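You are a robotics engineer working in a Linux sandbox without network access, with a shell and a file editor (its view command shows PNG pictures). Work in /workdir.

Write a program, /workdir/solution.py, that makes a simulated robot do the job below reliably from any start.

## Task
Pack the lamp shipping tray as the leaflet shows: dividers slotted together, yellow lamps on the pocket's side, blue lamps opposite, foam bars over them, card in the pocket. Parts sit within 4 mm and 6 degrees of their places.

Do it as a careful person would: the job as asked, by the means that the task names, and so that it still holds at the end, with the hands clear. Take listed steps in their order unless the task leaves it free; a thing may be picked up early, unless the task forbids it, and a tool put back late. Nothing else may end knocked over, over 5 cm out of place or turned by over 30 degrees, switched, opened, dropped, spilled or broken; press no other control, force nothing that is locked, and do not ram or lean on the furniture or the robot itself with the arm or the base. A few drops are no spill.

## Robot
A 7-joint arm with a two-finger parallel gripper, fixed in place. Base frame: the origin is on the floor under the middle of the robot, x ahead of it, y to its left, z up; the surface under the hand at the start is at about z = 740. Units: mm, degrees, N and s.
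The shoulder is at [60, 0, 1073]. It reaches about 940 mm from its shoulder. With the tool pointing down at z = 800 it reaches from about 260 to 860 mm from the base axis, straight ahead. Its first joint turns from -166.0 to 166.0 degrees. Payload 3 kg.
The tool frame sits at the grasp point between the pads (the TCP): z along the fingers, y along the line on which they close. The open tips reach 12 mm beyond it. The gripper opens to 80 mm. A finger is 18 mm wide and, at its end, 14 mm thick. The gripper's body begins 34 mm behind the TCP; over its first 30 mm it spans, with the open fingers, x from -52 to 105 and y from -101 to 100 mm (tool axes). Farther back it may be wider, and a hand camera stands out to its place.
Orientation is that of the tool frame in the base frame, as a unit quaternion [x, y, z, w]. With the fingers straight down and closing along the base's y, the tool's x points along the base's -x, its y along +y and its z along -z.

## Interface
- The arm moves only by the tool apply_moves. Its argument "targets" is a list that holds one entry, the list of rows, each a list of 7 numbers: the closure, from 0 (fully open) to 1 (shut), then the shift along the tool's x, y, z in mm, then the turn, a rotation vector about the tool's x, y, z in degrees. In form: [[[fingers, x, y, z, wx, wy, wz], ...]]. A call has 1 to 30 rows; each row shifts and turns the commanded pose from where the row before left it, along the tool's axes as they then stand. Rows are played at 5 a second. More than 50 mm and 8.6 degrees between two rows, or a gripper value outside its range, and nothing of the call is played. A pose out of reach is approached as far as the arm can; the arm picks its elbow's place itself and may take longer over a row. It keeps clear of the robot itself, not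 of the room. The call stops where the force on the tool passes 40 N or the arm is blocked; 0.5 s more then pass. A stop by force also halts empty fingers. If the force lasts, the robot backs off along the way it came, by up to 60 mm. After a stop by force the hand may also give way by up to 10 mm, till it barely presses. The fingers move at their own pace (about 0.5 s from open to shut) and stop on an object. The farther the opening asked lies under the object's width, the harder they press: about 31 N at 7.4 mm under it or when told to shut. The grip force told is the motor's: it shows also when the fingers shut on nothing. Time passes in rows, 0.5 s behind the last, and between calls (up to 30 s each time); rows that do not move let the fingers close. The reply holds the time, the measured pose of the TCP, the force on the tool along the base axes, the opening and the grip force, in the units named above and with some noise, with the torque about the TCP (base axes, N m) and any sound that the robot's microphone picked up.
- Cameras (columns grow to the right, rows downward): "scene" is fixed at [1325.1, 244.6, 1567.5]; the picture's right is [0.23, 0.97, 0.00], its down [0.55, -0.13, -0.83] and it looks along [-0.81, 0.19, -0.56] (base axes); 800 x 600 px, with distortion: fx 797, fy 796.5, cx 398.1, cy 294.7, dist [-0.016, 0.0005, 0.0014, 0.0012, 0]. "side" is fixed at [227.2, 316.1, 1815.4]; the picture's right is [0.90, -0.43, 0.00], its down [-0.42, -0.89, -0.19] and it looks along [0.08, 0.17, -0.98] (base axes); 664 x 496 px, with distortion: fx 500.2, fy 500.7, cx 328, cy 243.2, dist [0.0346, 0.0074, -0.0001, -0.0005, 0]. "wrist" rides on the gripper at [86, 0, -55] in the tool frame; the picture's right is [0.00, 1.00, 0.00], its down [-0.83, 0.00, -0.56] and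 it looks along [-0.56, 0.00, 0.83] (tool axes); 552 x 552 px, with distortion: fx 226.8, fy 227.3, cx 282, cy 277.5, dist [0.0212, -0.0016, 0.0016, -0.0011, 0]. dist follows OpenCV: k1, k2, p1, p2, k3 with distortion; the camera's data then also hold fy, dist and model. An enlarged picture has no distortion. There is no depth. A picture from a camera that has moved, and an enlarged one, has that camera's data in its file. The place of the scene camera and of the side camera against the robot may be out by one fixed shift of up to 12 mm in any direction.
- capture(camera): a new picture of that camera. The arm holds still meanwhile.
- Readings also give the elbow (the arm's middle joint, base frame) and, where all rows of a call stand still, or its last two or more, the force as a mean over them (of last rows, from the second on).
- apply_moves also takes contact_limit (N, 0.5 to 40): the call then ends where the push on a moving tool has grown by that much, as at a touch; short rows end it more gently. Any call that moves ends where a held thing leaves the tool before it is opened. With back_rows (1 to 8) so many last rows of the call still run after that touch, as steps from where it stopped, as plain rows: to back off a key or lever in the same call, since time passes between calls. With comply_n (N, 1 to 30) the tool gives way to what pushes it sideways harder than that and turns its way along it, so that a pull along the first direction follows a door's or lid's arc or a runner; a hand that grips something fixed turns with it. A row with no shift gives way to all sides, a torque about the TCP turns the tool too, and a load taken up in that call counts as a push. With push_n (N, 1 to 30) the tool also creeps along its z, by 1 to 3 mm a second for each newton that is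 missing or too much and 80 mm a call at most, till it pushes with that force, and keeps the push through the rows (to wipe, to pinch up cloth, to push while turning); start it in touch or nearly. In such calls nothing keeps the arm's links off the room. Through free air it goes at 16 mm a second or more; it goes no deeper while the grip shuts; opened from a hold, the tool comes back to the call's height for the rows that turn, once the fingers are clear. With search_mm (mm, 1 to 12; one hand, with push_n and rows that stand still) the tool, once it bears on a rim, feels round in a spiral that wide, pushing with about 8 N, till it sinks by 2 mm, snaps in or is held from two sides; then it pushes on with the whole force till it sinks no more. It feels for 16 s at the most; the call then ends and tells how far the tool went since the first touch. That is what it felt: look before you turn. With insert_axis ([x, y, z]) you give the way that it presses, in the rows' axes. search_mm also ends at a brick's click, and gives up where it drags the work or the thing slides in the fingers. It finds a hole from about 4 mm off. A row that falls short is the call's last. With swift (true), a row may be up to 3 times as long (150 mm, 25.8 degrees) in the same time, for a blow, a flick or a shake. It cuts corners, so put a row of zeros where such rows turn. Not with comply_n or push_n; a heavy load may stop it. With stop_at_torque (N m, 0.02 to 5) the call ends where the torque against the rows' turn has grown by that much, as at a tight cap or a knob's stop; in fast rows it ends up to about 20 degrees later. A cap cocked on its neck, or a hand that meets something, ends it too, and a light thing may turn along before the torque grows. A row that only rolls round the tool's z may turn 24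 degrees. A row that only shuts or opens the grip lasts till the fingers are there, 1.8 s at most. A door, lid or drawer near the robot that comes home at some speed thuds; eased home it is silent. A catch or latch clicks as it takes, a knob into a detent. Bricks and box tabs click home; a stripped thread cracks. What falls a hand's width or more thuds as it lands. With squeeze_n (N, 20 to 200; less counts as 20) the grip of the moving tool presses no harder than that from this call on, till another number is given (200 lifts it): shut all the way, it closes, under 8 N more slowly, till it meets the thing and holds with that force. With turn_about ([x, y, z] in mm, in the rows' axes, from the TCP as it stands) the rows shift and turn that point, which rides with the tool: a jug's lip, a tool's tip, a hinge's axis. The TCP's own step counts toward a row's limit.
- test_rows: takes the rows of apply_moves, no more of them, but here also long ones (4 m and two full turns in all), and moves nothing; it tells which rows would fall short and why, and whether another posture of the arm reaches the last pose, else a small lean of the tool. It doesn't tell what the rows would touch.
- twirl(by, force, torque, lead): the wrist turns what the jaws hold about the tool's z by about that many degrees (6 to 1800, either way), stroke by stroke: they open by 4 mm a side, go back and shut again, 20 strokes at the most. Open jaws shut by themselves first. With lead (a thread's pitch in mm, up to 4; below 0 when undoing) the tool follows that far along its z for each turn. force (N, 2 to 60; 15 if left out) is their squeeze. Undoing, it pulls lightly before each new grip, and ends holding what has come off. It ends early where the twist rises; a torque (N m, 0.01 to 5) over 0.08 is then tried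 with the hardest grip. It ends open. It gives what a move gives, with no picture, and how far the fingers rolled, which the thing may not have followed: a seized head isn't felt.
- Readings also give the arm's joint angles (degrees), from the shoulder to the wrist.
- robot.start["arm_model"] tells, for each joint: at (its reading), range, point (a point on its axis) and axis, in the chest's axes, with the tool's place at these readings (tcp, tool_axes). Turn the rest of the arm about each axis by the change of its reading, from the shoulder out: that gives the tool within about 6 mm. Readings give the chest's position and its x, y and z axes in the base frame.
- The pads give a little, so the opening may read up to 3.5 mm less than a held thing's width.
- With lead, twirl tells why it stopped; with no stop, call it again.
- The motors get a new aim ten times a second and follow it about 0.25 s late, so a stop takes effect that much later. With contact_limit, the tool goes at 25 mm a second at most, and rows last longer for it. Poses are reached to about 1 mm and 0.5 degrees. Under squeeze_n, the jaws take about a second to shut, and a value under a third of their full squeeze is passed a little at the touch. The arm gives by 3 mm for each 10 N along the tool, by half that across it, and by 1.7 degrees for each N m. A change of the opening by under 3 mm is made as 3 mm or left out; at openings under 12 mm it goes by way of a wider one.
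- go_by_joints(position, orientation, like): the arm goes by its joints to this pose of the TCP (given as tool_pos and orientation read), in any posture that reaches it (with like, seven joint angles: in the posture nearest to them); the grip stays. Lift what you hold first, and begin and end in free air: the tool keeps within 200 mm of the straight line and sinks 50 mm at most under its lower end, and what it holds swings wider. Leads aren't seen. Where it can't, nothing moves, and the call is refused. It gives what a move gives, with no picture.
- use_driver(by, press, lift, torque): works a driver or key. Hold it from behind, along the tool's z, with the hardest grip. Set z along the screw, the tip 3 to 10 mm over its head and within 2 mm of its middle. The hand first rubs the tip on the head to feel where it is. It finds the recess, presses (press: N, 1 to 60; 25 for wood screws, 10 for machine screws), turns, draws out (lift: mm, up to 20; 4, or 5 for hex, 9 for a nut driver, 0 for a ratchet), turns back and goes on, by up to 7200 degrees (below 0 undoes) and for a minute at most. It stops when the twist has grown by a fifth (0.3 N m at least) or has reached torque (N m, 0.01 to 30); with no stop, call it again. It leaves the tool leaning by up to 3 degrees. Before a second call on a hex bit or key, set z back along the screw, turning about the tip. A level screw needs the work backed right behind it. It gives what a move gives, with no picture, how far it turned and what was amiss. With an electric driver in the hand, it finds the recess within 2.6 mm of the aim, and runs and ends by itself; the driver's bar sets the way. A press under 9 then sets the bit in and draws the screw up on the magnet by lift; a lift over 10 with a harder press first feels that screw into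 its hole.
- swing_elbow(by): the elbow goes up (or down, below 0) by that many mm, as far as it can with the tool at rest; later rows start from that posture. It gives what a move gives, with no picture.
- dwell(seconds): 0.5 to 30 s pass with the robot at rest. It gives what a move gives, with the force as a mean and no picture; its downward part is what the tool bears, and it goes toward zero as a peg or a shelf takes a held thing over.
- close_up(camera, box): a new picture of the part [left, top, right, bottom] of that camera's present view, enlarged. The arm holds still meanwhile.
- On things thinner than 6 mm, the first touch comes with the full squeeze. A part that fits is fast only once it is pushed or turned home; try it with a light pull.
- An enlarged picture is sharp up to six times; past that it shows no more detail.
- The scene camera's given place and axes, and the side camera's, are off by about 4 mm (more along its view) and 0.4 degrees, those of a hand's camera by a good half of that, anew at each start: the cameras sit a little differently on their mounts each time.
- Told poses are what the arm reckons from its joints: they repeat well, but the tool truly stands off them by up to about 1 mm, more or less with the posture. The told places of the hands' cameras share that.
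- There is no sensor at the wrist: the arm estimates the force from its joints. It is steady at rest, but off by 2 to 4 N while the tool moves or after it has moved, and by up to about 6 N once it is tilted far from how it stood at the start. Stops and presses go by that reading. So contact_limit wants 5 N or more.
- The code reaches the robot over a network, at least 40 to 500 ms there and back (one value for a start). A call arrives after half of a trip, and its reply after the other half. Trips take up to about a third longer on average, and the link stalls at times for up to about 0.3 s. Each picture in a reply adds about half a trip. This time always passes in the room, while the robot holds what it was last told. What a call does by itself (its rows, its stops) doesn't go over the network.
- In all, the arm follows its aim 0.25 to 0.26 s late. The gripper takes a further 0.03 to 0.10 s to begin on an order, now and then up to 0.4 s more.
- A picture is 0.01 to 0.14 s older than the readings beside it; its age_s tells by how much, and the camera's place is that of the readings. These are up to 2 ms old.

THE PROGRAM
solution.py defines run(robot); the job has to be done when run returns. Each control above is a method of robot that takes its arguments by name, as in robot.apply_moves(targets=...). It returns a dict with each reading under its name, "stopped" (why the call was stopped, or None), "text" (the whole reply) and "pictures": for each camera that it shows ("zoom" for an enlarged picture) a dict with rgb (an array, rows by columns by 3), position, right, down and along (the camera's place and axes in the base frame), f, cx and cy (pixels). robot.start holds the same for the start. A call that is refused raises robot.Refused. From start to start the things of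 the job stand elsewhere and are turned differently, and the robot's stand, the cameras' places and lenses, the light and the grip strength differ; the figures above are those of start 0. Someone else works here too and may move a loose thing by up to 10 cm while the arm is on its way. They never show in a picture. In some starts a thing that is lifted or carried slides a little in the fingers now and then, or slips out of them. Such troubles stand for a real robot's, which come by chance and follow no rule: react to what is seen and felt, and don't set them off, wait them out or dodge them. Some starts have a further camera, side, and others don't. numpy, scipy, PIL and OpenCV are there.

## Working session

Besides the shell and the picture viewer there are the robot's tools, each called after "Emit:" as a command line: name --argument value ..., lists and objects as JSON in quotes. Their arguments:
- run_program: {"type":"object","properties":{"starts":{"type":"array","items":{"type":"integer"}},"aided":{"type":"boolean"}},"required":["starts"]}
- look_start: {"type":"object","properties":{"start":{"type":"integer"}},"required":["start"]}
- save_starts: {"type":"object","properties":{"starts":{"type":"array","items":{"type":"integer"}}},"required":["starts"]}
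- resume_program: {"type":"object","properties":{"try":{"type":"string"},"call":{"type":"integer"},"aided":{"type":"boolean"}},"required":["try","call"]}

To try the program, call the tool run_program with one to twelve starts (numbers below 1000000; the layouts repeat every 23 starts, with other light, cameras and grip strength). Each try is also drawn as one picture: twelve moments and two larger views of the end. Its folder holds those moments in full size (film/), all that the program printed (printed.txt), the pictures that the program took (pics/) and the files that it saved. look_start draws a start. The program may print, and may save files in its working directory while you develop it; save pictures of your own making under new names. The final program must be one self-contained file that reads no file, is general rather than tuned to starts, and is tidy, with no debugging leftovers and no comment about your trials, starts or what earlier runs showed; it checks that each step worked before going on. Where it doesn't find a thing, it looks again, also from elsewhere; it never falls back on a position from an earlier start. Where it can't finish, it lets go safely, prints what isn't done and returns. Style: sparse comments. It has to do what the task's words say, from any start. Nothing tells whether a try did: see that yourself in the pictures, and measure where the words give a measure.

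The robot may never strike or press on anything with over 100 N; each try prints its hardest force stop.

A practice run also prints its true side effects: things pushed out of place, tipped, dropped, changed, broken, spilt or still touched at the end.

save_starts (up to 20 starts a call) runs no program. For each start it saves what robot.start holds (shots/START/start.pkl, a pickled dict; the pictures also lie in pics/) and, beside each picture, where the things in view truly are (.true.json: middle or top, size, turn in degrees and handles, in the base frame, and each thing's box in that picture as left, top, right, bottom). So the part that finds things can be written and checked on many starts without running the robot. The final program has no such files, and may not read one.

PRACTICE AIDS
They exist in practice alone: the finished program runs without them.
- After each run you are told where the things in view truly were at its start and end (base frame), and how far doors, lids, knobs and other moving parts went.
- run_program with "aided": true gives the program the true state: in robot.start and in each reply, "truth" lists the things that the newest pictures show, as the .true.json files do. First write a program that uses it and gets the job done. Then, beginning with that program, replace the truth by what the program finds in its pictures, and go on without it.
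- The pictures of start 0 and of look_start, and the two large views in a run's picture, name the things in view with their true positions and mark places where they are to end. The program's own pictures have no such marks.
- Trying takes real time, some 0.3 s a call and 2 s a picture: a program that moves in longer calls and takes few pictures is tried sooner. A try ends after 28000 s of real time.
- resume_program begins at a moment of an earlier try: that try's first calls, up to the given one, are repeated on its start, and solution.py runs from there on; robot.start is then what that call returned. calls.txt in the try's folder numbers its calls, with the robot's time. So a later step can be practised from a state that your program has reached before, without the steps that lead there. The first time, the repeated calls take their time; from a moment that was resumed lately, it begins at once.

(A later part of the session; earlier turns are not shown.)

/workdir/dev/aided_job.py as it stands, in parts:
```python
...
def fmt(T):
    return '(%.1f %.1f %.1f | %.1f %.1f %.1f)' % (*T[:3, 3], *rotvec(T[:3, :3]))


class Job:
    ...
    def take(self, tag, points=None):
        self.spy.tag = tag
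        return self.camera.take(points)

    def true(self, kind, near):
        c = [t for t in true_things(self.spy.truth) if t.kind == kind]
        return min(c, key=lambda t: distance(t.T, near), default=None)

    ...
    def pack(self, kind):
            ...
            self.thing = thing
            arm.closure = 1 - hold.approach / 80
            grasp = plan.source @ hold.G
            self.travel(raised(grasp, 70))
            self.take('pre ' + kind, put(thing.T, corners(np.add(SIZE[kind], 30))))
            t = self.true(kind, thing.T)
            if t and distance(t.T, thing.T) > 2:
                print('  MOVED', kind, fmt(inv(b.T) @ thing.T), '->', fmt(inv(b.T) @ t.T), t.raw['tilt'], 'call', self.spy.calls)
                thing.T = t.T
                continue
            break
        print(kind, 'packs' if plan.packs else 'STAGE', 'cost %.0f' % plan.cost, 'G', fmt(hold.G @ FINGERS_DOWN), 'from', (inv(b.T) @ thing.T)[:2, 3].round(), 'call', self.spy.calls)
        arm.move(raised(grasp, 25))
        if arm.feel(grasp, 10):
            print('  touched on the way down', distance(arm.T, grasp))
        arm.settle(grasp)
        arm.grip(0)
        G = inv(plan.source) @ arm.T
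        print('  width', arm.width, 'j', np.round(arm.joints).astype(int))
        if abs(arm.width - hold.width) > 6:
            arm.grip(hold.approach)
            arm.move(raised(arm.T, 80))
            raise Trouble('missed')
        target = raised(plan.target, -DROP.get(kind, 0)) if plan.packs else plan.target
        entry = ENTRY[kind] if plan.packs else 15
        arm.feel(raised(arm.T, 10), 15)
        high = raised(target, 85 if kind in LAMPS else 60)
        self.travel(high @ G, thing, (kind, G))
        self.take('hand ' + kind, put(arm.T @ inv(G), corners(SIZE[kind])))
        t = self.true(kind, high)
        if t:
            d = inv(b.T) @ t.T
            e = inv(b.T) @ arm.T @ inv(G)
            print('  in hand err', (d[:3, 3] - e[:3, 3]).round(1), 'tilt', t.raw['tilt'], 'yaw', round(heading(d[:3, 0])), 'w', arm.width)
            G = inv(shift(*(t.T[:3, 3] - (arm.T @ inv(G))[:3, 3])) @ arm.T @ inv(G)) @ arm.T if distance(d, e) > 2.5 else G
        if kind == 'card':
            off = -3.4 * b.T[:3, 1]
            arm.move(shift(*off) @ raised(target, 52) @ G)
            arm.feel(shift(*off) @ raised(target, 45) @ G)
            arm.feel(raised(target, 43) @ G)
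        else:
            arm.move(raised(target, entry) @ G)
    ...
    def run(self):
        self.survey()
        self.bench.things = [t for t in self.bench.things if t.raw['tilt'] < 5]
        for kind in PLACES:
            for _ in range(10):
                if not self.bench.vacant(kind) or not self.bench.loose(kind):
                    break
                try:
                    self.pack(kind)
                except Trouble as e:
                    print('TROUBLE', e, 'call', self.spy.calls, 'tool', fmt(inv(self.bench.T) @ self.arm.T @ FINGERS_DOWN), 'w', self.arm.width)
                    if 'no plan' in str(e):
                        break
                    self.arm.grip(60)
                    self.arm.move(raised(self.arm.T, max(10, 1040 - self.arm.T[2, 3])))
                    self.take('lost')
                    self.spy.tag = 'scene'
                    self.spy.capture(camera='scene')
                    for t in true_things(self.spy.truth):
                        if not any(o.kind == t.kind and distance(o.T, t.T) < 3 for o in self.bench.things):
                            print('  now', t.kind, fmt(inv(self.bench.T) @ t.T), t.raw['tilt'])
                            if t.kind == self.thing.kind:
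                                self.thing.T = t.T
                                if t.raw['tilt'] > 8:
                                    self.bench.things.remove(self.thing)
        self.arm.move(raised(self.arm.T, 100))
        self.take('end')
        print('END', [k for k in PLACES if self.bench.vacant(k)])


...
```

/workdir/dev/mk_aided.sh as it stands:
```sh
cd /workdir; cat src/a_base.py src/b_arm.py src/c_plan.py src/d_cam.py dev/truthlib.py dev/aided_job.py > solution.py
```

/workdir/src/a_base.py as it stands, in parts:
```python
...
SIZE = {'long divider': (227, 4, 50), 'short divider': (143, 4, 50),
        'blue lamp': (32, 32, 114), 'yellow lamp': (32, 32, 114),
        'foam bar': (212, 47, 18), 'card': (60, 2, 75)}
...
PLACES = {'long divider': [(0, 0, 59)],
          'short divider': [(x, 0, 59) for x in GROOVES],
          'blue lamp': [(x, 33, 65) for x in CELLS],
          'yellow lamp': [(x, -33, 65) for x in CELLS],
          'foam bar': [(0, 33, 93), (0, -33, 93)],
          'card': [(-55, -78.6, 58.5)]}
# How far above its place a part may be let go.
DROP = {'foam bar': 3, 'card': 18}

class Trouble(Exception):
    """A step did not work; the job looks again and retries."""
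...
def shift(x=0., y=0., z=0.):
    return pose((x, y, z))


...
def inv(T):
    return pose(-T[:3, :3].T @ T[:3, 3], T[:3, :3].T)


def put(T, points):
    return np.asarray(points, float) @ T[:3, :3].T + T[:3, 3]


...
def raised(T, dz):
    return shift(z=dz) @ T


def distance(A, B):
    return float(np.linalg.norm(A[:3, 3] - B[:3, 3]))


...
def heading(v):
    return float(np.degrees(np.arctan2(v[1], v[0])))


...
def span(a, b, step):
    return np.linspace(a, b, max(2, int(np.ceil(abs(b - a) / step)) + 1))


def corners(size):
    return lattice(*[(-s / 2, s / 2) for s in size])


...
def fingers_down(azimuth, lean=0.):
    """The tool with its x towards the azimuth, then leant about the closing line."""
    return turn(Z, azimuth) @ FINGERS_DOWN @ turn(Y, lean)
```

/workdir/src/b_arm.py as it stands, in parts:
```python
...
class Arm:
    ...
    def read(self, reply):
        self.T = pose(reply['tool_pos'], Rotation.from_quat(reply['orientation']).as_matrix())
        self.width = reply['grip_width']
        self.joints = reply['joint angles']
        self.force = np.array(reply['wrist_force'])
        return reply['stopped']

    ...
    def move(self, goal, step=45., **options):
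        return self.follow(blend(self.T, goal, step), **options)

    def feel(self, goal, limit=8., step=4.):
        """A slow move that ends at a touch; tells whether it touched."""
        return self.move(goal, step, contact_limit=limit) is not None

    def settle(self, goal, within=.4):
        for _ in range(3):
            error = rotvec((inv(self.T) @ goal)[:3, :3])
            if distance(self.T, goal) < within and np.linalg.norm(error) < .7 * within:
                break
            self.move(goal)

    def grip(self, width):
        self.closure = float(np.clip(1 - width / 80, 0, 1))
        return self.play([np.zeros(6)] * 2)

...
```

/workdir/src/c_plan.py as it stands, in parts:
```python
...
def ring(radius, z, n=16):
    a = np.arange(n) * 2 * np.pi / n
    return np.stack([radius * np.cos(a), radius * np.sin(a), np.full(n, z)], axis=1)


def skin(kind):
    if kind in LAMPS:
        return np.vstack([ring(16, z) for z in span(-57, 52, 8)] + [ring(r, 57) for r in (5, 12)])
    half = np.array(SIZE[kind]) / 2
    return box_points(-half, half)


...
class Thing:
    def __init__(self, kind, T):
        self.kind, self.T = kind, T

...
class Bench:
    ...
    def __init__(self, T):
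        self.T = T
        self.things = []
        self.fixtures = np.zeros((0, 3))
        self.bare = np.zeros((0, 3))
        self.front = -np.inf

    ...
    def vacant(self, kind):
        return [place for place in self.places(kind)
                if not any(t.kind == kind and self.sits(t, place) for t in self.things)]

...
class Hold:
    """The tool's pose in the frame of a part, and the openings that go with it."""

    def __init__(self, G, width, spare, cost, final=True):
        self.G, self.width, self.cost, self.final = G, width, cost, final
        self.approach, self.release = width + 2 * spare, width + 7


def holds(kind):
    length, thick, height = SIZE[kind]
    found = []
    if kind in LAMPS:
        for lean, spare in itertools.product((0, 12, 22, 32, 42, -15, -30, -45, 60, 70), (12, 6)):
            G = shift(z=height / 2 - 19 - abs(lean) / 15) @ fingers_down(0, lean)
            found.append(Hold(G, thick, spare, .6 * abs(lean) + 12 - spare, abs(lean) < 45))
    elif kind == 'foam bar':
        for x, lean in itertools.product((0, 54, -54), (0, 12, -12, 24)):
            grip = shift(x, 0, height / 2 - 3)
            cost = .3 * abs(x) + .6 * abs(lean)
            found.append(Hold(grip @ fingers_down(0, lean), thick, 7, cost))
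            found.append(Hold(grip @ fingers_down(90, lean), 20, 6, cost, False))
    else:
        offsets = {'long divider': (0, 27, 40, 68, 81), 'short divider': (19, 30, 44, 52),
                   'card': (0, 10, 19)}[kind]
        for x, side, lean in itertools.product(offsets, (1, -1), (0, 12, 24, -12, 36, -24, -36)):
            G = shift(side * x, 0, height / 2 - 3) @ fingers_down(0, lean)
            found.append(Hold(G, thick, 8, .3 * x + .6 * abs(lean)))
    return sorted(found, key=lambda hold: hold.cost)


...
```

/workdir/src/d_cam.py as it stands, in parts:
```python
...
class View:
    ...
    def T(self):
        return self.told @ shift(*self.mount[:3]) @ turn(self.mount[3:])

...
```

View /workdir/v/a.png

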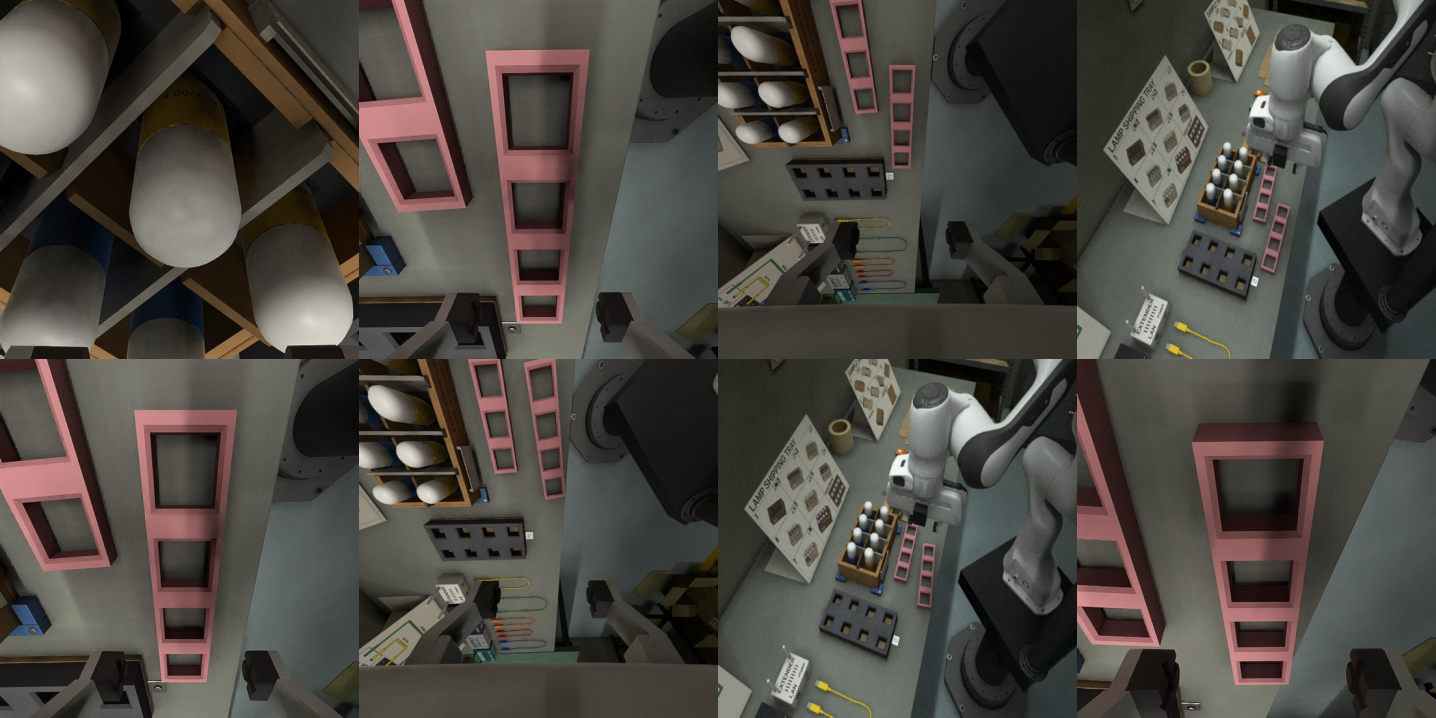

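```bash
cd /workdir; python3 - <<'E'
s=open('src/a_base.py').read()
s=s.replace("33, 65)","33, 63)").replace("-78.6, 58.5","-78.4, 62.5").replace("'card': 18","'card': 14")
open('src/a_base.py','w').write(s)
s=open('src/c_plan.py').read()
s=s.replace('''    def __init__(self, G, width, spare, cost, final=True):
        self.G, self.width, self.cost, self.final = G, width, cost, final
''','''    def __init__(self, G, width, spare, cost, final=True, shut=0.):
        self.G, self.width, self.cost, self.final, self.shut = G, width, cost, final, shut
''')
s=s.replace('''        for lean, spare in itertools.product((0, 12, 22, 32, 42, -15, -30, -45, 60, 70), (12, 6)):
            G = shift(z=height / 2 - 19 - abs(lean) / 15) @ fingers_down(0, lean)
            found.append(Hold(G, thick, spare, .6 * abs(lean) + 12 - spare, abs(lean) < 45))
''','''        leans = (0, 12, 22, 32, 42, -15, -30, -45, 60, 70)
        for lean, depth, spare in itertools.product(leans, (25, 19), (12, 6)):
            G = shift(z=height / 2 - depth) @ fingers_down(0, lean)
            cost = .6 * abs(lean) + 12 - spare + 3 * (25 - depth)
            found.append(Hold(G, thick, spare, cost, abs(lean) < 45))
''')
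s=s.replace("fingers_down(0, lean), thick, 7, cost))","fingers_down(0, lean), thick, 7, cost, shut=36))")
s=s.replace("20, 6, cost, False))","20, 6, cost, False, shut=12.5))")
s=s.replace("self.approach, self.release = width + 2 * spare, width + 7","self.approach, self.release = width + 2 * spare, width + (4 if shut else 7)")
s=s.replace("return np.vstack([ring(16, z) for z in span(-57, 52, 8)] + [ring(r, 57) for r in (5, 12)])","return np.vstack([ring(16, z) for z in span(-57, 46, 8)] + [ring(13, 52), ring(6, 57)])")
open('src/c_plan.py','w').write(s)
s=open('src/b_arm.py').read()
s=s.replace("        self.width = reply['grip_width']\n","        self.width, self.squeeze = reply['grip_width'], reply['grip_force']\n")
s=s.replace('''                break
            self.move(goal)
''','''                break
            if self.move(goal):
                break
''')
open('src/b_arm.py','w').write(s)
s=open('dev/aided_job.py').read()
s=s.replace('''                thing.T = t.T
                continue
            break
''','''                thing.T = t.T
                continue
            low = 12 + 8 + SIZE[kind][2] / 2 - hold.G[2, 3]
            arm.move(raised(grasp, low))
            self.take('low ' + kind, put(thing.T, corners(np.add(SIZE[kind], 16))))
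            t = self.true(kind, thing.T)
            if t and distance(t.T, thing.T) > 2:
                print('  MOVED LOW', kind, fmt(inv(b.T) @ thing.T), '->', fmt(inv(b.T) @ t.T), t.raw['tilt'], 'call', self.spy.calls)
                thing.T = t.T
                continue
            break
''')
s=s.replace('''        arm.move(raised(grasp, 25))
        if arm.feel(grasp, 10):
            print('  touched on the way down', distance(arm.T, grasp))
        arm.settle(grasp)
        arm.grip(0)
''','''        if arm.feel(grasp, 8, 3) and distance(arm.T, grasp) > 3:
            print('  touched on the way down', distance(arm.T, grasp))
            raise Trouble('touched')
        arm.grip(hold.shut)
''')
s=s.replace("print('  width', arm.width, 'j'","print('  width', arm.width, arm.squeeze, 'j'")
s=s.replace("if abs(arm.width - hold.width) > 6:","if not (hold.shut + .5 < arm.width < hold.width + 3):")
s=s.replace("""        arm.feel(raised(arm.T, 10), 15)
""","""        arm.feel(raised(arm.T, 10), 15)
        t = self.true(kind, thing.T)
        if t and distance(t.T, arm.T @ inv(G)) > 2:
            print('  lifted err', (inv(b.T)[:3, :3] @ (t.T[:3, 3] - (arm.T @ inv(G))[:3, 3])).round(1), 'tilt', t.raw['tilt'])
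""")
s=s.replace("""            print('  in hand err', (d[:3, 3] - e[:3, 3]).round(1), 'tilt', t.raw['tilt'], 'yaw', round(heading(d[:3, 0])), 'w', arm.width)""",
"""            print('  in hand' + (' SLID' if distance(d, e) > 2 or t.raw['tilt'] > 1 else ''), 'err', (d[:3, 3] - e[:3, 3]).round(1), 'tool frame', (arm.T[:3, :3].T @ b.T[:3, :3] @ (d[:3, 3] - e[:3, 3])).round(1), 'tilt', t.raw['tilt'], 'yaw', round(heading(d[:3, 0])), 'w', arm.width, 'call', self.spy.calls)""")
s=s.replace("for _ in range(10):","for _ in range(6):")
s=s.replace("""        print('END', [k for k in PLACES if self.bench.vacant(k)])""","""        print('END', [k for k in PLACES if self.bench.vacant(k)])
        print(' ' * 2500)""")
open('dev/aided_job.py','w').write(s)
E
sh dev/mk_aided.sh
```

```text
(no output)
```

Emit:
run_program --starts '[4,5,6,7,9,11]' --aided true

```text
start 4: the program ran to its end; ended at 517 s after 325 calls; force stops 1, the hardest at 40 N; side effects: none; picture: runs/009_start4/film.png
truly, at the start (base frame, mm): long divider middle [811.0, 218.0, 765.0], turned 46.0 degrees; short divider middle [673.0, 274.0, 771.0], turned 45.0 degrees; short divider middle [697.0, 251.0, 771.0], turned 45.0 degrees; short divider middle [720.0, 228.0, 771.0], turned 45.0 degrees; green batch card middle [650.0, 298.0, 783.0], turned 45.0 degrees; yellow stick lamp middle [540.0, 740.0, 797.0], turned -166.0 degrees; yellow stick lamp middle [230.0, 635.0, 797.0], turned 69.0 degrees; yellow stick lamp middle [333.0, 441.0, 797.0], turned -175.0 degrees; yellow stick lamp middle [439.0, 748.0, 797.0], turned -106.0 degrees; pink foam bar middle [417.0, 291.0, 749.0], turned -41.0 degrees; blue stick lamp middle [220.0, 466.0, 797.0], turned -19.0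 degrees; blue stick lamp middle [267.0, 422.0, 797.0], turned -153.0 degrees; blue stick lamp middle [419.0, 815.0, 797.0], turned 112.0 degrees; blue stick lamp middle [170.0, 539.0, 797.0], turned 116.0 degrees; pink foam bar middle [484.0, 339.0, 749.0], turned -49.0 degrees; lamp shipping tray middle [556.0, 457.0, 775.0], turned -45.0 degrees
truly, at the end (base frame, mm): long divider middle [558.0, 460.0, 799.0], turned 135.0 degrees; short divider middle [673.0, 274.0, 771.0], turned 45.0 degrees; short divider middle [520.0, 498.0, 799.0], turned 45.0 degrees; short divider middle [676.0, 284.0, 789.0], turned 45.0 degrees; green batch card middle [464.0, 444.0, 802.0], turned 135.0 degrees; yellow stick lamp middle [479.0, 493.0, 803.0], turned 135.0 degrees; yellow stick lamp middle [554.0, 417.0, 803.0], turned -44.0 degrees; yellow stick lamp middle [593.0, 379.0, 803.0], turned -180.0 degrees; yellow stick lamp middle [517.0, 456.0, 803.0], turned -166.0 degrees; pink foam bar middle [583.0, 483.0, 821.0], turned -45.0 degrees; blue stick lamp middle [639.0, 426.0, 803.0], turned -90.0 degrees; blue stick lamp middle [526.0, 539.0, 803.0], turned -149.0 degrees; blue stick lamp middle [564.0, 502.0, 803.0], turned 60.0 degrees; blue stick lamp middle [601.0, 464.0, 803.0], turned 104.0 degrees; pink foam bar middle [536.0, 436.0, 824.0], turned -45.0 degrees; lamp shipping tray middle [556.0, 457.0, 775.0], turned -45.0 degrees

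start 5: the program ran to its end; ended at 581 s after 361 calls; force stops 0; side effects: none; picture: runs/009_start5/film.png
truly, at the start (base frame, mm): long divider middle [603.0, 216.0, 765.0], turned 50.0 degrees; short divider middle [496.0, 310.0, 771.0], turned 45.0 degrees; short divider middle [520.0, 286.0, 771.0], turned 45.0 degrees; short divider middle [543.0, 263.0, 771.0], turned 45.0 degrees; green batch card middle [473.0, 333.0, 783.0], turned 45.0 degrees; yellow stick lamp middle [439.0, 601.0, 797.0], turned 31.0 degrees; yellow stick lamp middle [167.0, 765.0, 797.0], turned 174.0 degrees; yellow stick lamp middle [251.0, 305.0, 797.0], turned -49.0 degrees; yellow stick lamp middle [269.0, 668.0, 805.0], turned -45.0 degrees; pink foam bar middle [160.0, 412.0, 749.0], turned -46.0 degrees; blue stick lamp middle [14.0, 653.0, 797.0], turned -18.0 degrees; blue stick lamp middle [322.0, 739.0, 797.0], turned 51.0 degrees; blue stick lamp middle [376.0, 685.0, 797.0], turned -168.0 degrees; blue stick lamp middle [271.0, 873.0, 797.0], turned 74.0 degrees; pink foam bar middle [302.0, 364.0, 749.0], turned -46.0 degrees; remote middle [539.0, 76.0, 748.0], turned -48.0 degrees
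truly, at the end (base frame, mm): long divider middle [382.0, 495.0, 799.0], turned 135.0 degrees; short divider middle [419.0, 457.0, 799.0], turned 45.0 degrees; short divider middle [344.0, 533.0, 799.0], turned 45.0 degrees; short divider middle [382.0, 495.0, 799.0], turned 45.0 degrees; green batch card middle [289.0, 478.0, 802.0], turned 135.0 degrees; yellow stick lamp middle [417.0, 415.0, 803.0], turned 30.0 degrees; yellow stick lamp middle [378.0, 452.0, 803.0], turned -180.0 degrees; yellow stick lamp middle [339.0, 490.0, 803.0], turned -45.0 degrees; yellow stick lamp middle [302.0, 529.0, 803.0], turned -45.0 degrees; pink foam bar middle [160.0, 413.0, 749.0], turned -46.0 degrees; blue stick lamp middle [349.0, 575.0, 803.0], turned -15.0 degrees; blue stick lamp middle [462.0, 462.0, 803.0], turned 61.0 degrees; blue stick lamp middle [424.0, 499.0, 803.0], turned -165.0 degrees; blue stick lamp middle [386.0, 537.0, 803.0], turned -30.0 degrees; pink foam bar middle [302.0, 364.0, 749.0], turned -46.0 degrees; lamp shipping tray middle [380.0, 493.0, 775.0], turned -45.0 degrees

start 6: the program ran to its end; ended at 495 s after 311 calls; force stops 0; side effects: none; picture: runs/009_start6/film.png
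truly, at the start (base frame, mm): long divider middle [631.0, 570.0, 771.0], turned 90.0 degrees; short divider middle [532.0, 570.0, 771.0], turned 90.0 degrees; short divider middle [565.0, 570.0, 771.0], turned 90.0 degrees; short divider middle [598.0, 570.0, 771.0], turned 90.0 degrees; green batch card middle [499.0, 570.0, 783.0], turned 90.0 degrees; yellow stick lamp middle [-23.0, 773.0, 797.0], turned 72.0 degrees; yellow stick lamp middle [159.0, 395.0, 797.0], turned 134.0 degrees; yellow stick lamp middle [-24.0, 621.0, 797.0], turned -51.0 degrees; yellow stick lamp middle [250.0, 751.0, 797.0], turned -38.0 degrees; pink foam bar middle [330.0, 401.0, 749.0], turned 1.0 degrees; blue stick lamp middle [-53.0, 526.0, 797.0], turned -163.0 degrees; blue stick lamp middle [80.0, 388.0, 797.0], turned -179.0 degrees; blue stick lamp middle [92.0, 802.0, 797.0], turned 158.0 degrees; blue stick lamp middle [-24.0, 402.0, 797.0], turned 163.0 degrees; pink foam bar middle [290.0, 491.0, 749.0], turned 0.0 degrees; lamp shipping tray middle [320.0, 616.0, 775.0], turned 0.0 degrees
truly, at the end (base frame, mm): long divider middle [319.0, 621.0, 799.0], turned 0.0 degrees; short divider middle [373.0, 621.0, 799.0], turned 90.0 degrees; short divider middle [266.0, 621.0, 799.0], turned 90.0 degrees; short divider middle [319.0, 620.0, 799.0], turned 90.0 degrees; green batch card middle [265.0, 543.0, 802.0], turned 179.0 degrees; yellow stick lamp middle [347.0, 588.0, 803.0], turned 75.0 degrees; yellow stick lamp middle [238.0, 587.0, 803.0], turned 135.0 degrees; yellow stick lamp middle [293.0, 588.0, 803.0], turned -46.0 degrees; yellow stick lamp middle [401.0, 588.0, 803.0], turned -59.0 degrees; pink foam bar middle [320.0, 654.0, 833.0], turned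 0.0 degrees; blue stick lamp middle [346.0, 654.0, 803.0], turned -165.0 degrees; blue stick lamp middle [238.0, 653.0, 803.0], turned -180.0 degrees; blue stick lamp middle [292.0, 654.0, 803.0], turned -30.0 degrees; blue stick lamp middle [400.0, 654.0, 803.0], turned 119.0 degrees; pink foam bar middle [320.0, 589.0, 833.0], turned 0.0 degrees; lamp shipping tray middle [319.0, 617.0, 775.0], turned 0.0 degrees

start 7: the program ran to its end; ended at 595 s after 294 calls; force stops 0; side effects: none; picture: runs/009_start7/film.png
truly, at the start (base frame, mm): long divider middle [792.0, 274.0, 765.0], turned 48.0 degrees; short divider middle [673.0, 345.0, 771.0], turned 45.0 degrees; short divider middle [697.0, 322.0, 771.0], turned 45.0 degrees; short divider middle [720.0, 298.0, 771.0], turned 45.0 degrees; green batch card middle [650.0, 368.0, 783.0], turned 45.0 degrees; yellow stick lamp middle [346.0, 521.0, 797.0], turned 134.0 degrees; yellow stick lamp middle [302.0, 757.0, 797.0], turned -67.0 degrees; yellow stick lamp middle [295.0, 470.0, 797.0], turned 156.0 degrees; yellow stick lamp middle [463.0, 769.0, 797.0], turned 1.0 degrees; pink foam bar middle [454.0, 317.0, 749.0], turned 137.0 degrees; blue stick lamp middle [268.0, 619.0, 805.0], turned -45.0 degrees; blue stick lamp middle [206.0, 547.0, 797.0], turned 153.0 degrees; blue stick lamp middle [180.0, 634.0, 797.0], turned 119.0 degrees; blue stick lamp middle [519.0, 736.0, 797.0], turned 108.0 degrees; pink foam bar middle [487.0, 411.0, 749.0], turned 131.0 degrees
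truly, at the end (base frame, mm): long divider middle [559.0, 531.0, 799.0], turned 135.0 degrees; short divider middle [597.0, 493.0, 799.0], turned 45.0 degrees; short divider middle [559.0, 530.0, 799.0], turned 45.0 degrees; short divider middle [520.0, 569.0, 799.0], turned 45.0 degrees; green batch card middle [463.0, 512.0, 802.0], turned 136.0 degrees; yellow stick lamp middle [478.0, 564.0, 803.0], turned 135.0 degrees; yellow stick lamp middle [593.0, 450.0, 803.0], turned -60.0 degrees; yellow stick lamp middle [517.0, 526.0, 803.0], turned 150.0 degrees; yellow stick lamp middle [555.0, 489.0, 803.0], turned 45.0 degrees; pink foam bar middle [581.0, 554.0, 833.0], turned 135.0 degrees; blue stick lamp middle [525.0, 611.0, 803.0], turned -45.0 degrees; blue stick lamp middle [640.0, 498.0, 803.0], turned -164.0 degrees; blue stick lamp middle [601.0, 536.0, 803.0], turned 120.0 degrees; blue stick lamp middle [563.0, 573.0, 803.0], turned 150.0 degrees; pink foam bar middle [536.0, 507.0, 833.0], turned 135.0 degrees; lamp shipping tray middle [556.0, 528.0, 775.0], turned -45.0 degrees

start 9: the program ran to its end; ended at 526 s after 310 calls; force stops 1, the hardest at 40 N; side effects: none; picture: runs/009_start9/film.png
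truly, at the start (base frame, mm): long divider middle [740.0, 146.0, 765.0], turned 46.0 degrees; short divider middle [673.0, 274.0, 771.0], turned 45.0 degrees; short divider middle [697.0, 251.0, 771.0], turned 45.0 degrees; short divider middle [720.0, 228.0, 771.0], turned 45.0 degrees; green batch card middle [650.0, 298.0, 783.0], turned 45.0 degrees; yellow stick lamp middle [564.0, 613.0, 797.0], turned 126.0 degrees; yellow stick lamp middle [534.0, 668.0, 797.0], turned -81.0 degrees; yellow stick lamp middle [388.0, 748.0, 797.0], turned 2.0 degrees; yellow stick lamp middle [480.0, 718.0, 797.0], turned 72.0 degrees; pink foam bar middle [398.0, 317.0, 749.0], turned -41.0 degrees; blue stick lamp middle [201.0, 603.0, 797.0], turned 44.0 degrees; blue stick lamp middle [219.0, 485.0, 797.0], turned 110.0 degrees; blue stick lamp middle [299.0, 451.0, 797.0], turned -158.0 degrees; blue stick lamp middle [275.0, 656.0, 797.0], turned 179.0 degrees; pink foam bar middle [468.0, 355.0, 749.0], turned -45.0 degrees; lamp shipping tray middle [556.0, 457.0, 775.0], turned -45.0 degrees
truly, at the end (base frame, mm): long divider middle [559.0, 461.0, 799.0], turned 135.0 degrees; short divider middle [597.0, 423.0, 799.0], turned 45.0 degrees; short divider middle [520.0, 499.0, 799.0], turned 45.0 degrees; short divider middle [558.0, 460.0, 799.0], turned 45.0 degrees; green batch card middle [465.0, 444.0, 802.0], turned 135.0 degrees; yellow stick lamp middle [478.0, 495.0, 803.0], turned 121.0 degrees; yellow stick lamp middle [516.0, 457.0, 803.0], turned -30.0 degrees; yellow stick lamp middle [592.0, 380.0, 803.0], turned 31.0 degrees; yellow stick lamp middle [555.0, 418.0, 803.0], turned 30.0 degrees; pink foam bar middle [582.0, 483.0, 833.0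], turned -45.0 degrees; blue stick lamp middle [601.0, 464.0, 803.0], turned 45.0 degrees; blue stick lamp middle [638.0, 427.0, 803.0], turned 150.0 degrees; blue stick lamp middle [562.0, 503.0, 803.0], turned -165.0 degrees; blue stick lamp middle [525.0, 541.0, 803.0], turned -180.0 degrees; pink foam bar middle [536.0, 437.0, 833.0], turned -45.0 degrees; lamp shipping tray middle [556.0, 458.0, 775.0], turned -45.0 degrees

start 11: the program ran to its end; ended at 553 s after 356 calls; force stops 0; side effects: none; picture: runs/009_start11/film.png
truly, at the start (base frame, mm): long divider middle [744.0, -322.0, 765.0], turned 8.0 degrees; short divider middle [720.0, -182.0, 771.0], turned 0.0 degrees; short divider middle [720.0, -215.0, 771.0], turned 0.0 degrees; short divider middle [720.0, -248.0, 771.0], turned 0.0 degrees; green batch card middle [720.0, -149.0, 783.0], turned 0.0 degrees; yellow stick lamp middle [586.0, 174.0, 797.0], turned 145.0 degrees; yellow stick lamp middle [650.0, 178.0, 797.0], turned 27.0 degrees; yellow stick lamp middle [895.0, 178.0, 797.0], turned 124.0 degrees; yellow stick lamp middle [702.0, 394.0, 797.0], turned -62.0 degrees; pink foam bar middle [557.0, 24.0, 749.0], turned -99.0 degrees; blue stick lamp middle [554.0, 345.0, 797.0], turned -13.0 degrees; blue stick lamp middle [626.0, 382.0, 797.0], turned 117.0 degrees; blue stick lamp middle [870.0, 362.0, 797.0], turned -176.0 degrees; blue stick lamp middle [792.0, 361.0, 797.0], turned -90.0 degrees; pink foam bar middle [639.0, 30.0, 749.0], turned -90.0 degrees
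truly, at the end (base frame, mm): long divider middle [770.0, 29.0, 799.0], turned 90.0 degrees; short divider middle [769.0, -25.0, 799.0], turned 0.0 degrees; short divider middle [770.0, 83.0, 799.0], turned 0.0 degrees; short divider middle [770.0, 29.0, 799.0], turned 0.0 degrees; green batch card middle [692.0, 85.0, 802.0], turned 90.0 degrees; yellow stick lamp middle [737.0, 3.0, 803.0], turned 150.0 degrees; yellow stick lamp middle [738.0, 57.0, 803.0], turned 29.0 degrees; yellow stick lamp middle [737.0, -51.0, 803.0], turned -164.0 degrees; yellow stick lamp middle [737.0, 111.0, 803.0], turned -60.0 degrees; pink foam bar middle [803.0, 30.0, 833.0], turned -90.0 degrees; blue stick lamp middle [803.0, 111.0, 803.0], turned -15.0 degrees; blue stick lamp middle [803.0, 3.0, 803.0], turned 121.0 degrees; blue stick lamp middle [803.0, 57.0, 803.0], turned -105.0 degrees; blue stick lamp middle [804.0, -51.0, 803.0], turned 15.0 degrees; pink foam bar middle [736.0, 30.0, 833.0], turned 90.0 degrees; lamp shipping tray middle [766.0, 30.0, 775.0], turned -90.0 degrees
```

```bash
cd /workdir; for d in runs/009*; do echo == $d; grep -E "SLID|MOVED|TROUBLE|lifted|stop@|END|now|touched on|sound" $d/printed.txt | cut -c1-170; done
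```

```text
== runs/009_start11
   stop@261: stopped in row 2: the held thing left the tool; the commande [0.1 0.6 1. ]
TROUBLE missed call 263 tool (6.1 -213.2 94.6 | -0.0 -0.2 -9.0) w 60.6
   stop@274: stopped in row 3: the held thing left the tool; the commande [-0.9 -0.1  0.9]
  lifted err [ 0.7  0.1 -4.3] tilt 0
  in hand SLID err [ 0.2 -0.4 -4. ] tool frame [0.3 0.4 4. ] tilt 0 yaw 0 w 36.8 call 276
  MOVED LOW foam bar (-80.0 -220.0 9.0 | 0.0 0.0 0.0) -> (-142.0 -227.0 9.0 | 0.0 0.0 180.0) 0 call 308
   stop@314: stopped in row 2: the held thing left the tool; the commande [-0.1  0.1  1.4]
TROUBLE missed call 316 tool (-141.8 -227.5 94.7 | -0.0 0.0 -0.0) w 61.2
  MOVED foam bar (-142.0 -227.0 9.0 | 0.0 0.0 180.0) -> (-144.0 -228.0 9.0 | 0.0 0.0 180.0) 0 call 322
   stop@328: stopped in row 2: the held thing left the tool; the commande [-0.8 -0.2  1.1]
   stop@329: stopped in row 3: the held thing left the tool; the commande [0.5 0.3 0.6]
  in hand SLID err [ 0.6 -0.9 -1.8] tool frame [0.6 0.9 1.8] tilt 0 yaw 180 w 37.1 call 331
END []
== runs/009_start4
   stop@63: stopped in row 11: the held thing left the tool; the command [ 0.2  0.4 -2.5]
   sound: ['heard: thud']
TROUBLE stopped on the way call 63 tool (150.8 -58.0 191.0 | 0.1 -0.6 -89.8) w 0.0
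  now short divider (196.0 -41.5 71.0 | 0.0 0.0 90.0) 57
   stop@70: stopped in row 2: the force on the tool passed its limit at  [ 1.3  0.2 -1.7]
TROUBLE missed call 75 tool (211.7 -94.5 133.8 | 9.8 9.3 -89.8) w 20.2
  now short divider (207.3 -41.5 49.0 | 0.0 0.0 90.0) 180
   stop@247: stopped in row 2: the held thing left the tool; the commande [ 1.8 -1.6 -0.1]
TROUBLE missed call 249 tool (19.5 -221.4 96.4 | 0.2 -0.2 4.1) w 60.8
  now short divider (212.2 -50.7 31.0 | 0.0 0.0 90.0) 0
  now short divider (207.3 -41.5 49.0 | 0.0 0.0 90.0) 180
  in hand SLID err [-0.8  0.  -6.1] tool frame [-0.   0.8  6.1] tilt 0 yaw 0 w 13.5 call 279
END ['short divider']
== runs/009_start5
   stop@271: stopped in row 2: the held thing left the tool; the commande [-0.6  1.5  0.1]
TROUBLE missed call 273 tool (-98.0 -216.5 95.3 | 0.1 0.0 -0.8) w 60.7
   stop@284: stopped in row 2: the held thing left the tool; the commande [-0.1  0.3 -0.6]
TROUBLE missed call 286 tool (-97.9 -215.6 94.7 | 0.0 0.3 -1.2) w 61.2
   stop@297: stopped in row 2: the held thing left the tool; the commande [-0.4  1.6 -0.5]
TROUBLE missed call 299 tool (-99.0 -215.3 95.4 | 0.3 -0.2 -0.6) w 61.2
   stop@310: stopped in row 2: the held thing left the tool; the commande [-0.8  0.  -0.8]
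TROUBLE missed call 312 tool (-97.2 -215.9 94.7 | 0.4 -0.3 -1.1) w 60.5
   stop@323: stopped in row 2: the held thing left the tool; the commande [-0.3  0.7  0.2]
TROUBLE missed call 325 tool (-98.0 -216.6 94.7 | 0.2 -0.2 -1.0) w 61.2
   stop@336: stopped in row 1: the held thing left the tool; the commande [-1.3  0.8  0.3]
TROUBLE missed call 338 tool (-98.1 -215.3 94.7 | 0.2 0.3 -0.9) w 61.2
END ['foam bar']
== runs/009_start6
  lifted err [ 0.6 -0.8 -1.8] tilt 3
  in hand SLID err [-1.4 -1.9 -4.4] tool frame [1.9 1.4 4.4] tilt 4 yaw 90 w 3.4 call 49
  lifted err [ 0.2 -1.8 -7.5] tilt 1
  in hand SLID err [-1.7 -1.9 -7.4] tool frame [ 2.6 -0.1  7.4] tilt 1 yaw 119 w 30.2 call 140
  in hand SLID err [-2.1 -0.1  0.2] tool frame [-1.9 -0.9  0.3] tilt 1 yaw -31 w 30.5 call 160
   stop@242: stopped in row 2: the held thing left the tool; the commande [0.5 0.4 0.7]
  MOVED foam bar (-40.0 -220.0 9.0 | 0.0 0.0 180.0) -> (15.0 -212.0 9.0 | 0.0 0.0 0.0) 0 call 272
  MOVED foam bar (15.0 -212.0 9.0 | 0.0 0.0 0.0) -> (56.0 -204.0 9.0 | 0.0 0.0 2.0) 0 call 274
END []
== runs/009_start7
END []
== runs/009_start9
   stop@270: stopped in row 1: the force on the tool passed its limit at  [-1.2  1.1  2.1]
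  in hand SLID err [-0.2 -1.  -6.5] tool frame [-0.2  1.   6.5] tilt 0 yaw 0 w 37.0 call 282
END []
```

```bash
cd /workdir; for s in 5 11 6 9; do echo == $s; grep -A7 -E "^foam" runs/009_start$s/printed.txt | cut -c1-150 | head -34; done; sed -n 8,26p runs/009_start4/printed.txt | cut -c1-170; sed -n 56,64p runs/009_start4/calls.txt
```

```text
== 5
foam bar packs cost 16 G (0.0 0.0 6.0 | -0.0 0.0 0.0) from [ -98. -215.] call 269
   stop@271: stopped in row 2: the held thing left the tool; the commande [-0.6  1.5  0.1]
  width 36.5 0.3 j [ -58  -31  145  144   60   20 -101]
TROUBLE missed call 273 tool (-98.0 -216.5 95.3 | 0.1 0.0 -0.8) w 60.7
foam bar packs cost 15 G (0.0 0.0 6.0 | -0.0 0.0 0.0) from [ -98. -215.] call 282
   stop@284: stopped in row 2: the held thing left the tool; the commande [-0.1  0.3 -0.6]
  width 36.5 3.7 j [ -58  -31  145  143   61   20 -102]
TROUBLE missed call 286 tool (-97.9 -215.6 94.7 | 0.0 0.3 -1.2) w 61.2
foam bar packs cost 15 G (0.0 0.0 6.0 | -0.0 0.0 0.0) from [ -98. -215.] call 295
   stop@297: stopped in row 2: the held thing left the tool; the commande [-0.4  1.6 -0.5]
  width 35.5 0.9 j [ -59  -31  146  144   59   19 -100]
TROUBLE missed call 299 tool (-99.0 -215.3 95.4 | 0.3 -0.2 -0.6) w 61.2
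foam bar packs cost 15 G (0.0 0.0 6.0 | -0.0 0.0 0.0) from [ -98. -215.] call 308
   stop@310: stopped in row 2: the held thing left the tool; the commande [-0.8  0.  -0.8]
  width 36.2 0.1 j [ 41  28  26 145 -51  15 -20]
TROUBLE missed call 312 tool (-97.2 -215.9 94.7 | 0.4 -0.3 -1.1) w 60.5
foam bar packs cost 15 G (0.0 0.0 6.0 | -0.0 0.0 0.0) from [ -98. -215.] call 321
   stop@323: stopped in row 2: the held thing left the tool; the commande [-0.3  0.7  0.2]
  width 36.2 6.5 j [ 48  26  20 146 -44  13 -25]
TROUBLE missed call 325 tool (-98.0 -216.6 94.7 | 0.2 -0.2 -1.0) w 61.2
foam bar packs cost 15 G (0.0 0.0 6.0 | -0.0 0.0 0.0) from [ -98. -215.] call 334
   stop@336: stopped in row 1: the held thing left the tool; the commande [-1.3  0.8  0.3]
  width 35.3 6.2 j [ 66  24   7 148 -18   8 -45]
TROUBLE missed call 338 tool (-98.1 -215.3 94.7 | 0.2 0.3 -0.9) w 61.2
card packs cost 26 G (19.0 0.0 34.5 | -0.0 12.0 0.0) from [179. -50.] call 346
  width 1.2 41.2 j [ 32  20   6 142  -2   6  -6]
  in hand err [0.9 0.1 0.9] tool frame [ 0.7 -0.1 -1.1] tilt 0 yaw 180 w 1.2 call 351
  down: aim 6 touched False at (0.7 0.2 6.2 | -0.2 -0.2 0.1) F [-1.3  1.2  0.7]
== 11
foam bar packs cost 19 G (0.0 0.0 6.0 | -0.0 0.0 0.0) from [   6. -213.] call 259
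   stop@261: stopped in row 2: the held thing left the tool; the commande [0.1 0.6 1. ]
  width 36.0 0.9 j [-11  30  11 134 -19  17 -64]
TROUBLE missed call 263 tool (6.1 -213.2 94.6 | -0.0 -0.2 -9.0) w 60.6
foam bar packs cost 18 G (0.0 0.0 6.0 | -0.0 0.0 0.0) from [   6. -213.] call 271
  width 37.1 5.2 j [-11  30  11 135 -18  17 -65]
   stop@274: stopped in row 3: the held thing left the tool; the commande [-0.9 -0.1  0.9]
  lifted err [ 0.7  0.1 -4.3] tilt 0
  in hand SLID err [ 0.2 -0.4 -4. ] tool frame [0.3 0.4 4. ] tilt 0 yaw 0 w 36.8 call 276
  down: aim -4 touched True at (-0.6 0.6 24.7 | 0.2 -0.3 0.0) F [0.3 0.2 2.4]
  rests [0. 0. 0.] tilt 0 yaw 0 [824.0, 842.0]
foam bar STAGE cost 75 G (-54.0 0.0 6.0 | -9.4 9.4 89.6) from [  -0. -131.] call 289
  width 15.7 11.5 j [ -4  36   2 126  -2   6  -2]
  in hand err [-0.3 -0.4  0.5] tool frame [-0.5 -0.3 -0.4] tilt 0 yaw 180 w 13.9 call 295
  down: aim 0 touched False at (-0.4 -0.2 0.3 | 0.0 -0.2 0.1) F [ 0.8 -1.   1.5]
  rests [-1. -1.  0.] tilt 0 yaw 180 [740.0, 758.0]
  MOVED LOW foam bar (-80.0 -220.0 9.0 | 0.0 0.0 0.0) -> (-142.0 -227.0 9.0 | 0.0 0.0 180.0) 0 call 308
foam bar packs cost 54 G (0.0 0.0 6.0 | -0.0 0.0 0.0) from [-142. -227.] call 312
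   stop@314: stopped in row 2: the held thing left the tool; the commande [-0.1  0.1  1.4]
  width 31.9 12.1 j [  2  32  14 131 -23  19 -54]
TROUBLE missed call 316 tool (-141.8 -227.5 94.7 | -0.0 0.0 -0.0) w 61.2
  MOVED foam bar (-142.0 -227.0 9.0 | 0.0 0.0 180.0) -> (-144.0 -228.0 9.0 | 0.0 0.0 180.0) 0 call 322
foam bar packs cost 59 G (0.0 0.0 6.0 | -0.0 0.0 0.0) from [-144. -228.] call 326
   stop@328: stopped in row 2: the held thing left the tool; the commande [-0.8 -0.2  1.1]
  width 39.7 7.8 j [  2  32  14 132 -24  19 -53]
   stop@329: stopped in row 3: the held thing left the tool; the commande [0.5 0.3 0.6]
  in hand SLID err [ 0.6 -0.9 -1.8] tool frame [0.6 0.9 1.8] tilt 0 yaw 180 w 37.1 call 331
  down: aim 0 touched True at (0.6 0.3 26.4 | 0.2 -0.0 0.0) F [-0.6  1.3  1.2]
  rests [-0. -1.  0.] tilt 0 yaw 180 [824.0, 842.0]
card packs cost 52 G (19.0 0.0 34.5 | -0.0 12.0 0.0) from [179. -50.] call 341
== 6
foam bar packs cost 16 G (0.0 0.0 6.0 | -0.0 0.0 0.0) from [  10. -219.] call 240
   stop@242: stopped in row 2: the held thing left the tool; the commande [0.5 0.4 0.7]
  width 37.3 5.8 j [  50   28    4  138   -7   14 -119]
  in hand err [-0.1 -0.7 -0.6] tool frame [-0.1  0.7  0.6] tilt 0 yaw 0 w 37.1 call 245
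  down: aim 0 touched True at (0.1 0.5 24.1 | 0.1 0.2 0.4) F [ 0.2  0.6 -0.1]
  rests [-1.  0.  0.] tilt 0 yaw 0 [824.0, 842.0]
foam bar STAGE cost 67 G (-54.0 0.0 6.0 | -9.4 9.4 89.6) from [ -30. -129.] call 258
  width 15.2 14.4 j [ 55  35   6 127  19   9 -50]
  in hand err [-1.3 -0.  -0.3] tool frame [0.1 1.3 0.3] tilt 0 yaw 0 w 13.9 call 263
  down: aim 0 touched False at (-0.1 -0.4 0.3 | 0.5 0.0 0.0) F [1.1 0.1 1. ]
  rests [-1.  0.  0.] tilt 0 yaw 0 [740.0, 758.0]
  MOVED foam bar (-40.0 -220.0 9.0 | 0.0 0.0 180.0) -> (15.0 -212.0 9.0 | 0.0 0.0 0.0) 0 call 272
  MOVED foam bar (15.0 -212.0 9.0 | 0.0 0.0 0.0) -> (56.0 -204.0 9.0 | 0.0 0.0 2.0) 0 call 274
foam bar packs cost 33 G (0.0 0.0 6.0 | -0.0 0.0 0.0) from [  56. -204.] call 278
  width 37.2 4.6 j [  51   31    1  130   -2   18 -127]
  in hand err [-0.4  0.2  0.1] tool frame [-0.4 -0.2 -0.1] tilt 0 yaw 0 w 37.2 call 283
  down: aim 0 touched True at (-0.4 0.2 23.0 | 0.3 0.0 0.2) F [0.6 0.  0.2]
  rests [0. 1. 0.] tilt 0 yaw 0 [824.0, 842.0]
card packs cost 52 G (19.0 0.0 34.5 | -0.0 12.0 0.0) from [179. -50.] call 296
  width 1.3 32.8 j [ 55  43  -5  97  20  33 -55]
  in hand err [0.4 1.1 0.3] tool frame [ 0.3 -1.1 -0.4] tilt 0 yaw 180 w 1.3 call 301
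== 9
foam bar packs cost 35 G (0.0 0.0 6.0 | -0.0 0.0 0.0) from [ -13. -215.] call 241
  width 37.4 4.2 j [ 40  26   2 142  -5  12 -92]
  in hand err [-0.1  0.1 -0.6] tool frame [-0.1 -0.1  0.6] tilt 0 yaw 0 w 37.4 call 246
  down: aim 0 touched False at (0.8 -0.6 0.8 | -0.3 -0.1 0.1) F [0.2 1.3 1.5]
  rests [ 0.1 -0.3  0. ] tilt 0 yaw 0 [824.0, 842.0]
foam bar STAGE cost 44 G (0.0 0.0 6.0 | -0.0 -0.0 90.0) from [  10. -138.] call 259
  width 16.7 16.4 j [ 49  33  -7 126  11  21 -12]
  in hand err [0.1 0.2 0.6] tool frame [-0.2 -0.1 -0.6] tilt 0 yaw 0 w 14.2 call 264
  down: aim -2 touched False at (-0.1 -0.4 -0.5 | -0.1 0.1 -0.0) F [-1.4  0.6  6. ]
   stop@270: stopped in row 1: the force on the tool passed its limit at  [-1.2  1.1  2.1]
  rests [-0.5  0.8  0. ] tilt 0 yaw 0 [740.0, 758.0]
foam bar packs cost 35 G (0.0 0.0 6.0 | -0.0 0.0 0.0) from [  60. -200.] call 277
  width 37.4 3.8 j [  39   28   -3  137    8   15 -106]
  in hand SLID err [-0.2 -1.  -6.5] tool frame [-0.2  1.   6.5] tilt 0 yaw 0 w 37.0 call 282
  down: aim -6 touched True at (0.5 0.3 23.0 | -0.3 0.0 -0.1) F [-0.1  0.5  0.7]
  rests [0.1 0.7 0. ] tilt 0 yaw 0 [824.0, 842.0]
card packs cost 52 G (19.0 0.0 34.5 | -0.0 12.0 0.0) from [179. -50.] call 295
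  width 1.4 29.6 j [ 42  36 -15 113  29  24 -40]
  in hand err [0.2 0.3 0.3] tool frame [ 0.2 -0.3 -0.4] tilt 0 yaw 180 w 1.4 call 300
  in hand err [-1.2 -0.8 -0.2] tool frame [0.8 1.2 0.2] tilt 0 yaw 90 w 3.2 call 47
  down: aim -6 touched True at (0.2 0.2 -0.1 | 0.0 -0.3 -0.1) F [ 1.1 -1.6  0. ]
  rests [-0.3 -0.5  0. ] tilt 0 yaw 90 [774.0, 824.0]
short divider packs cost 21 G (30.0 0.0 22.0 | -0.0 0.0 0.0) from [278. -50.] call 59
  width 3.2 38.6 j [ 17  44   2  97  -2  40 -26]
   stop@63: stopped in row 11: the held thing left the tool; the command [ 0.2  0.4 -2.5]
   sound: ['heard: thud']
TROUBLE stopped on the way call 63 tool (150.8 -58.0 191.0 | 0.1 -0.6 -89.8) w 0.0
  now short divider (196.0 -41.5 71.0 | 0.0 0.0 90.0) 57
   stop@70: stopped in row 2: the force on the tool passed its limit at  [ 1.3  0.2 -1.7]
short divider packs cost 30 G (44.0 0.0 22.0 | -0.0 12.0 0.0) from [212. -51.] call 71
  width 7.2 39.2 j [ 17  36   6 116   6  17 -30]
TROUBLE missed call 75 tool (211.7 -94.5 133.8 | 9.8 9.3 -89.8) w 20.2
  now short divider (207.3 -41.5 49.0 | 0.0 0.0 90.0) 180
blue lamp packs cost 1 G (0.0 0.0 32.0 | -0.0 0.0 0.0) from [-331. -219.] call 83
  width 31.0 39.3 j [ 52  26  25 126 -20  32  22]
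  in hand err [-0.8  0.3  0.1] tool frame [-0.5  0.7 -0.1] tilt 0 yaw 150 w 31.0 call 88
  down: aim -6 touched True at (0.0 0.0 -0.2 | 0.0 -0.0 -0.3) F [ 1.  -0.5  2. ]
  rests [-0.  -0.3  0. ] tilt 0 yaw 150 [746.0, 860.0]
56 86.0 s apply_moves
57 86.1 s close_up
58 87.3 s apply_moves
59 87.5 s close_up
60 89.9 s apply_moves
61 91.2 s apply_moves
62 92.5 s apply_moves
63 95.1 s apply_moves
64 96.6 s apply_moves
```

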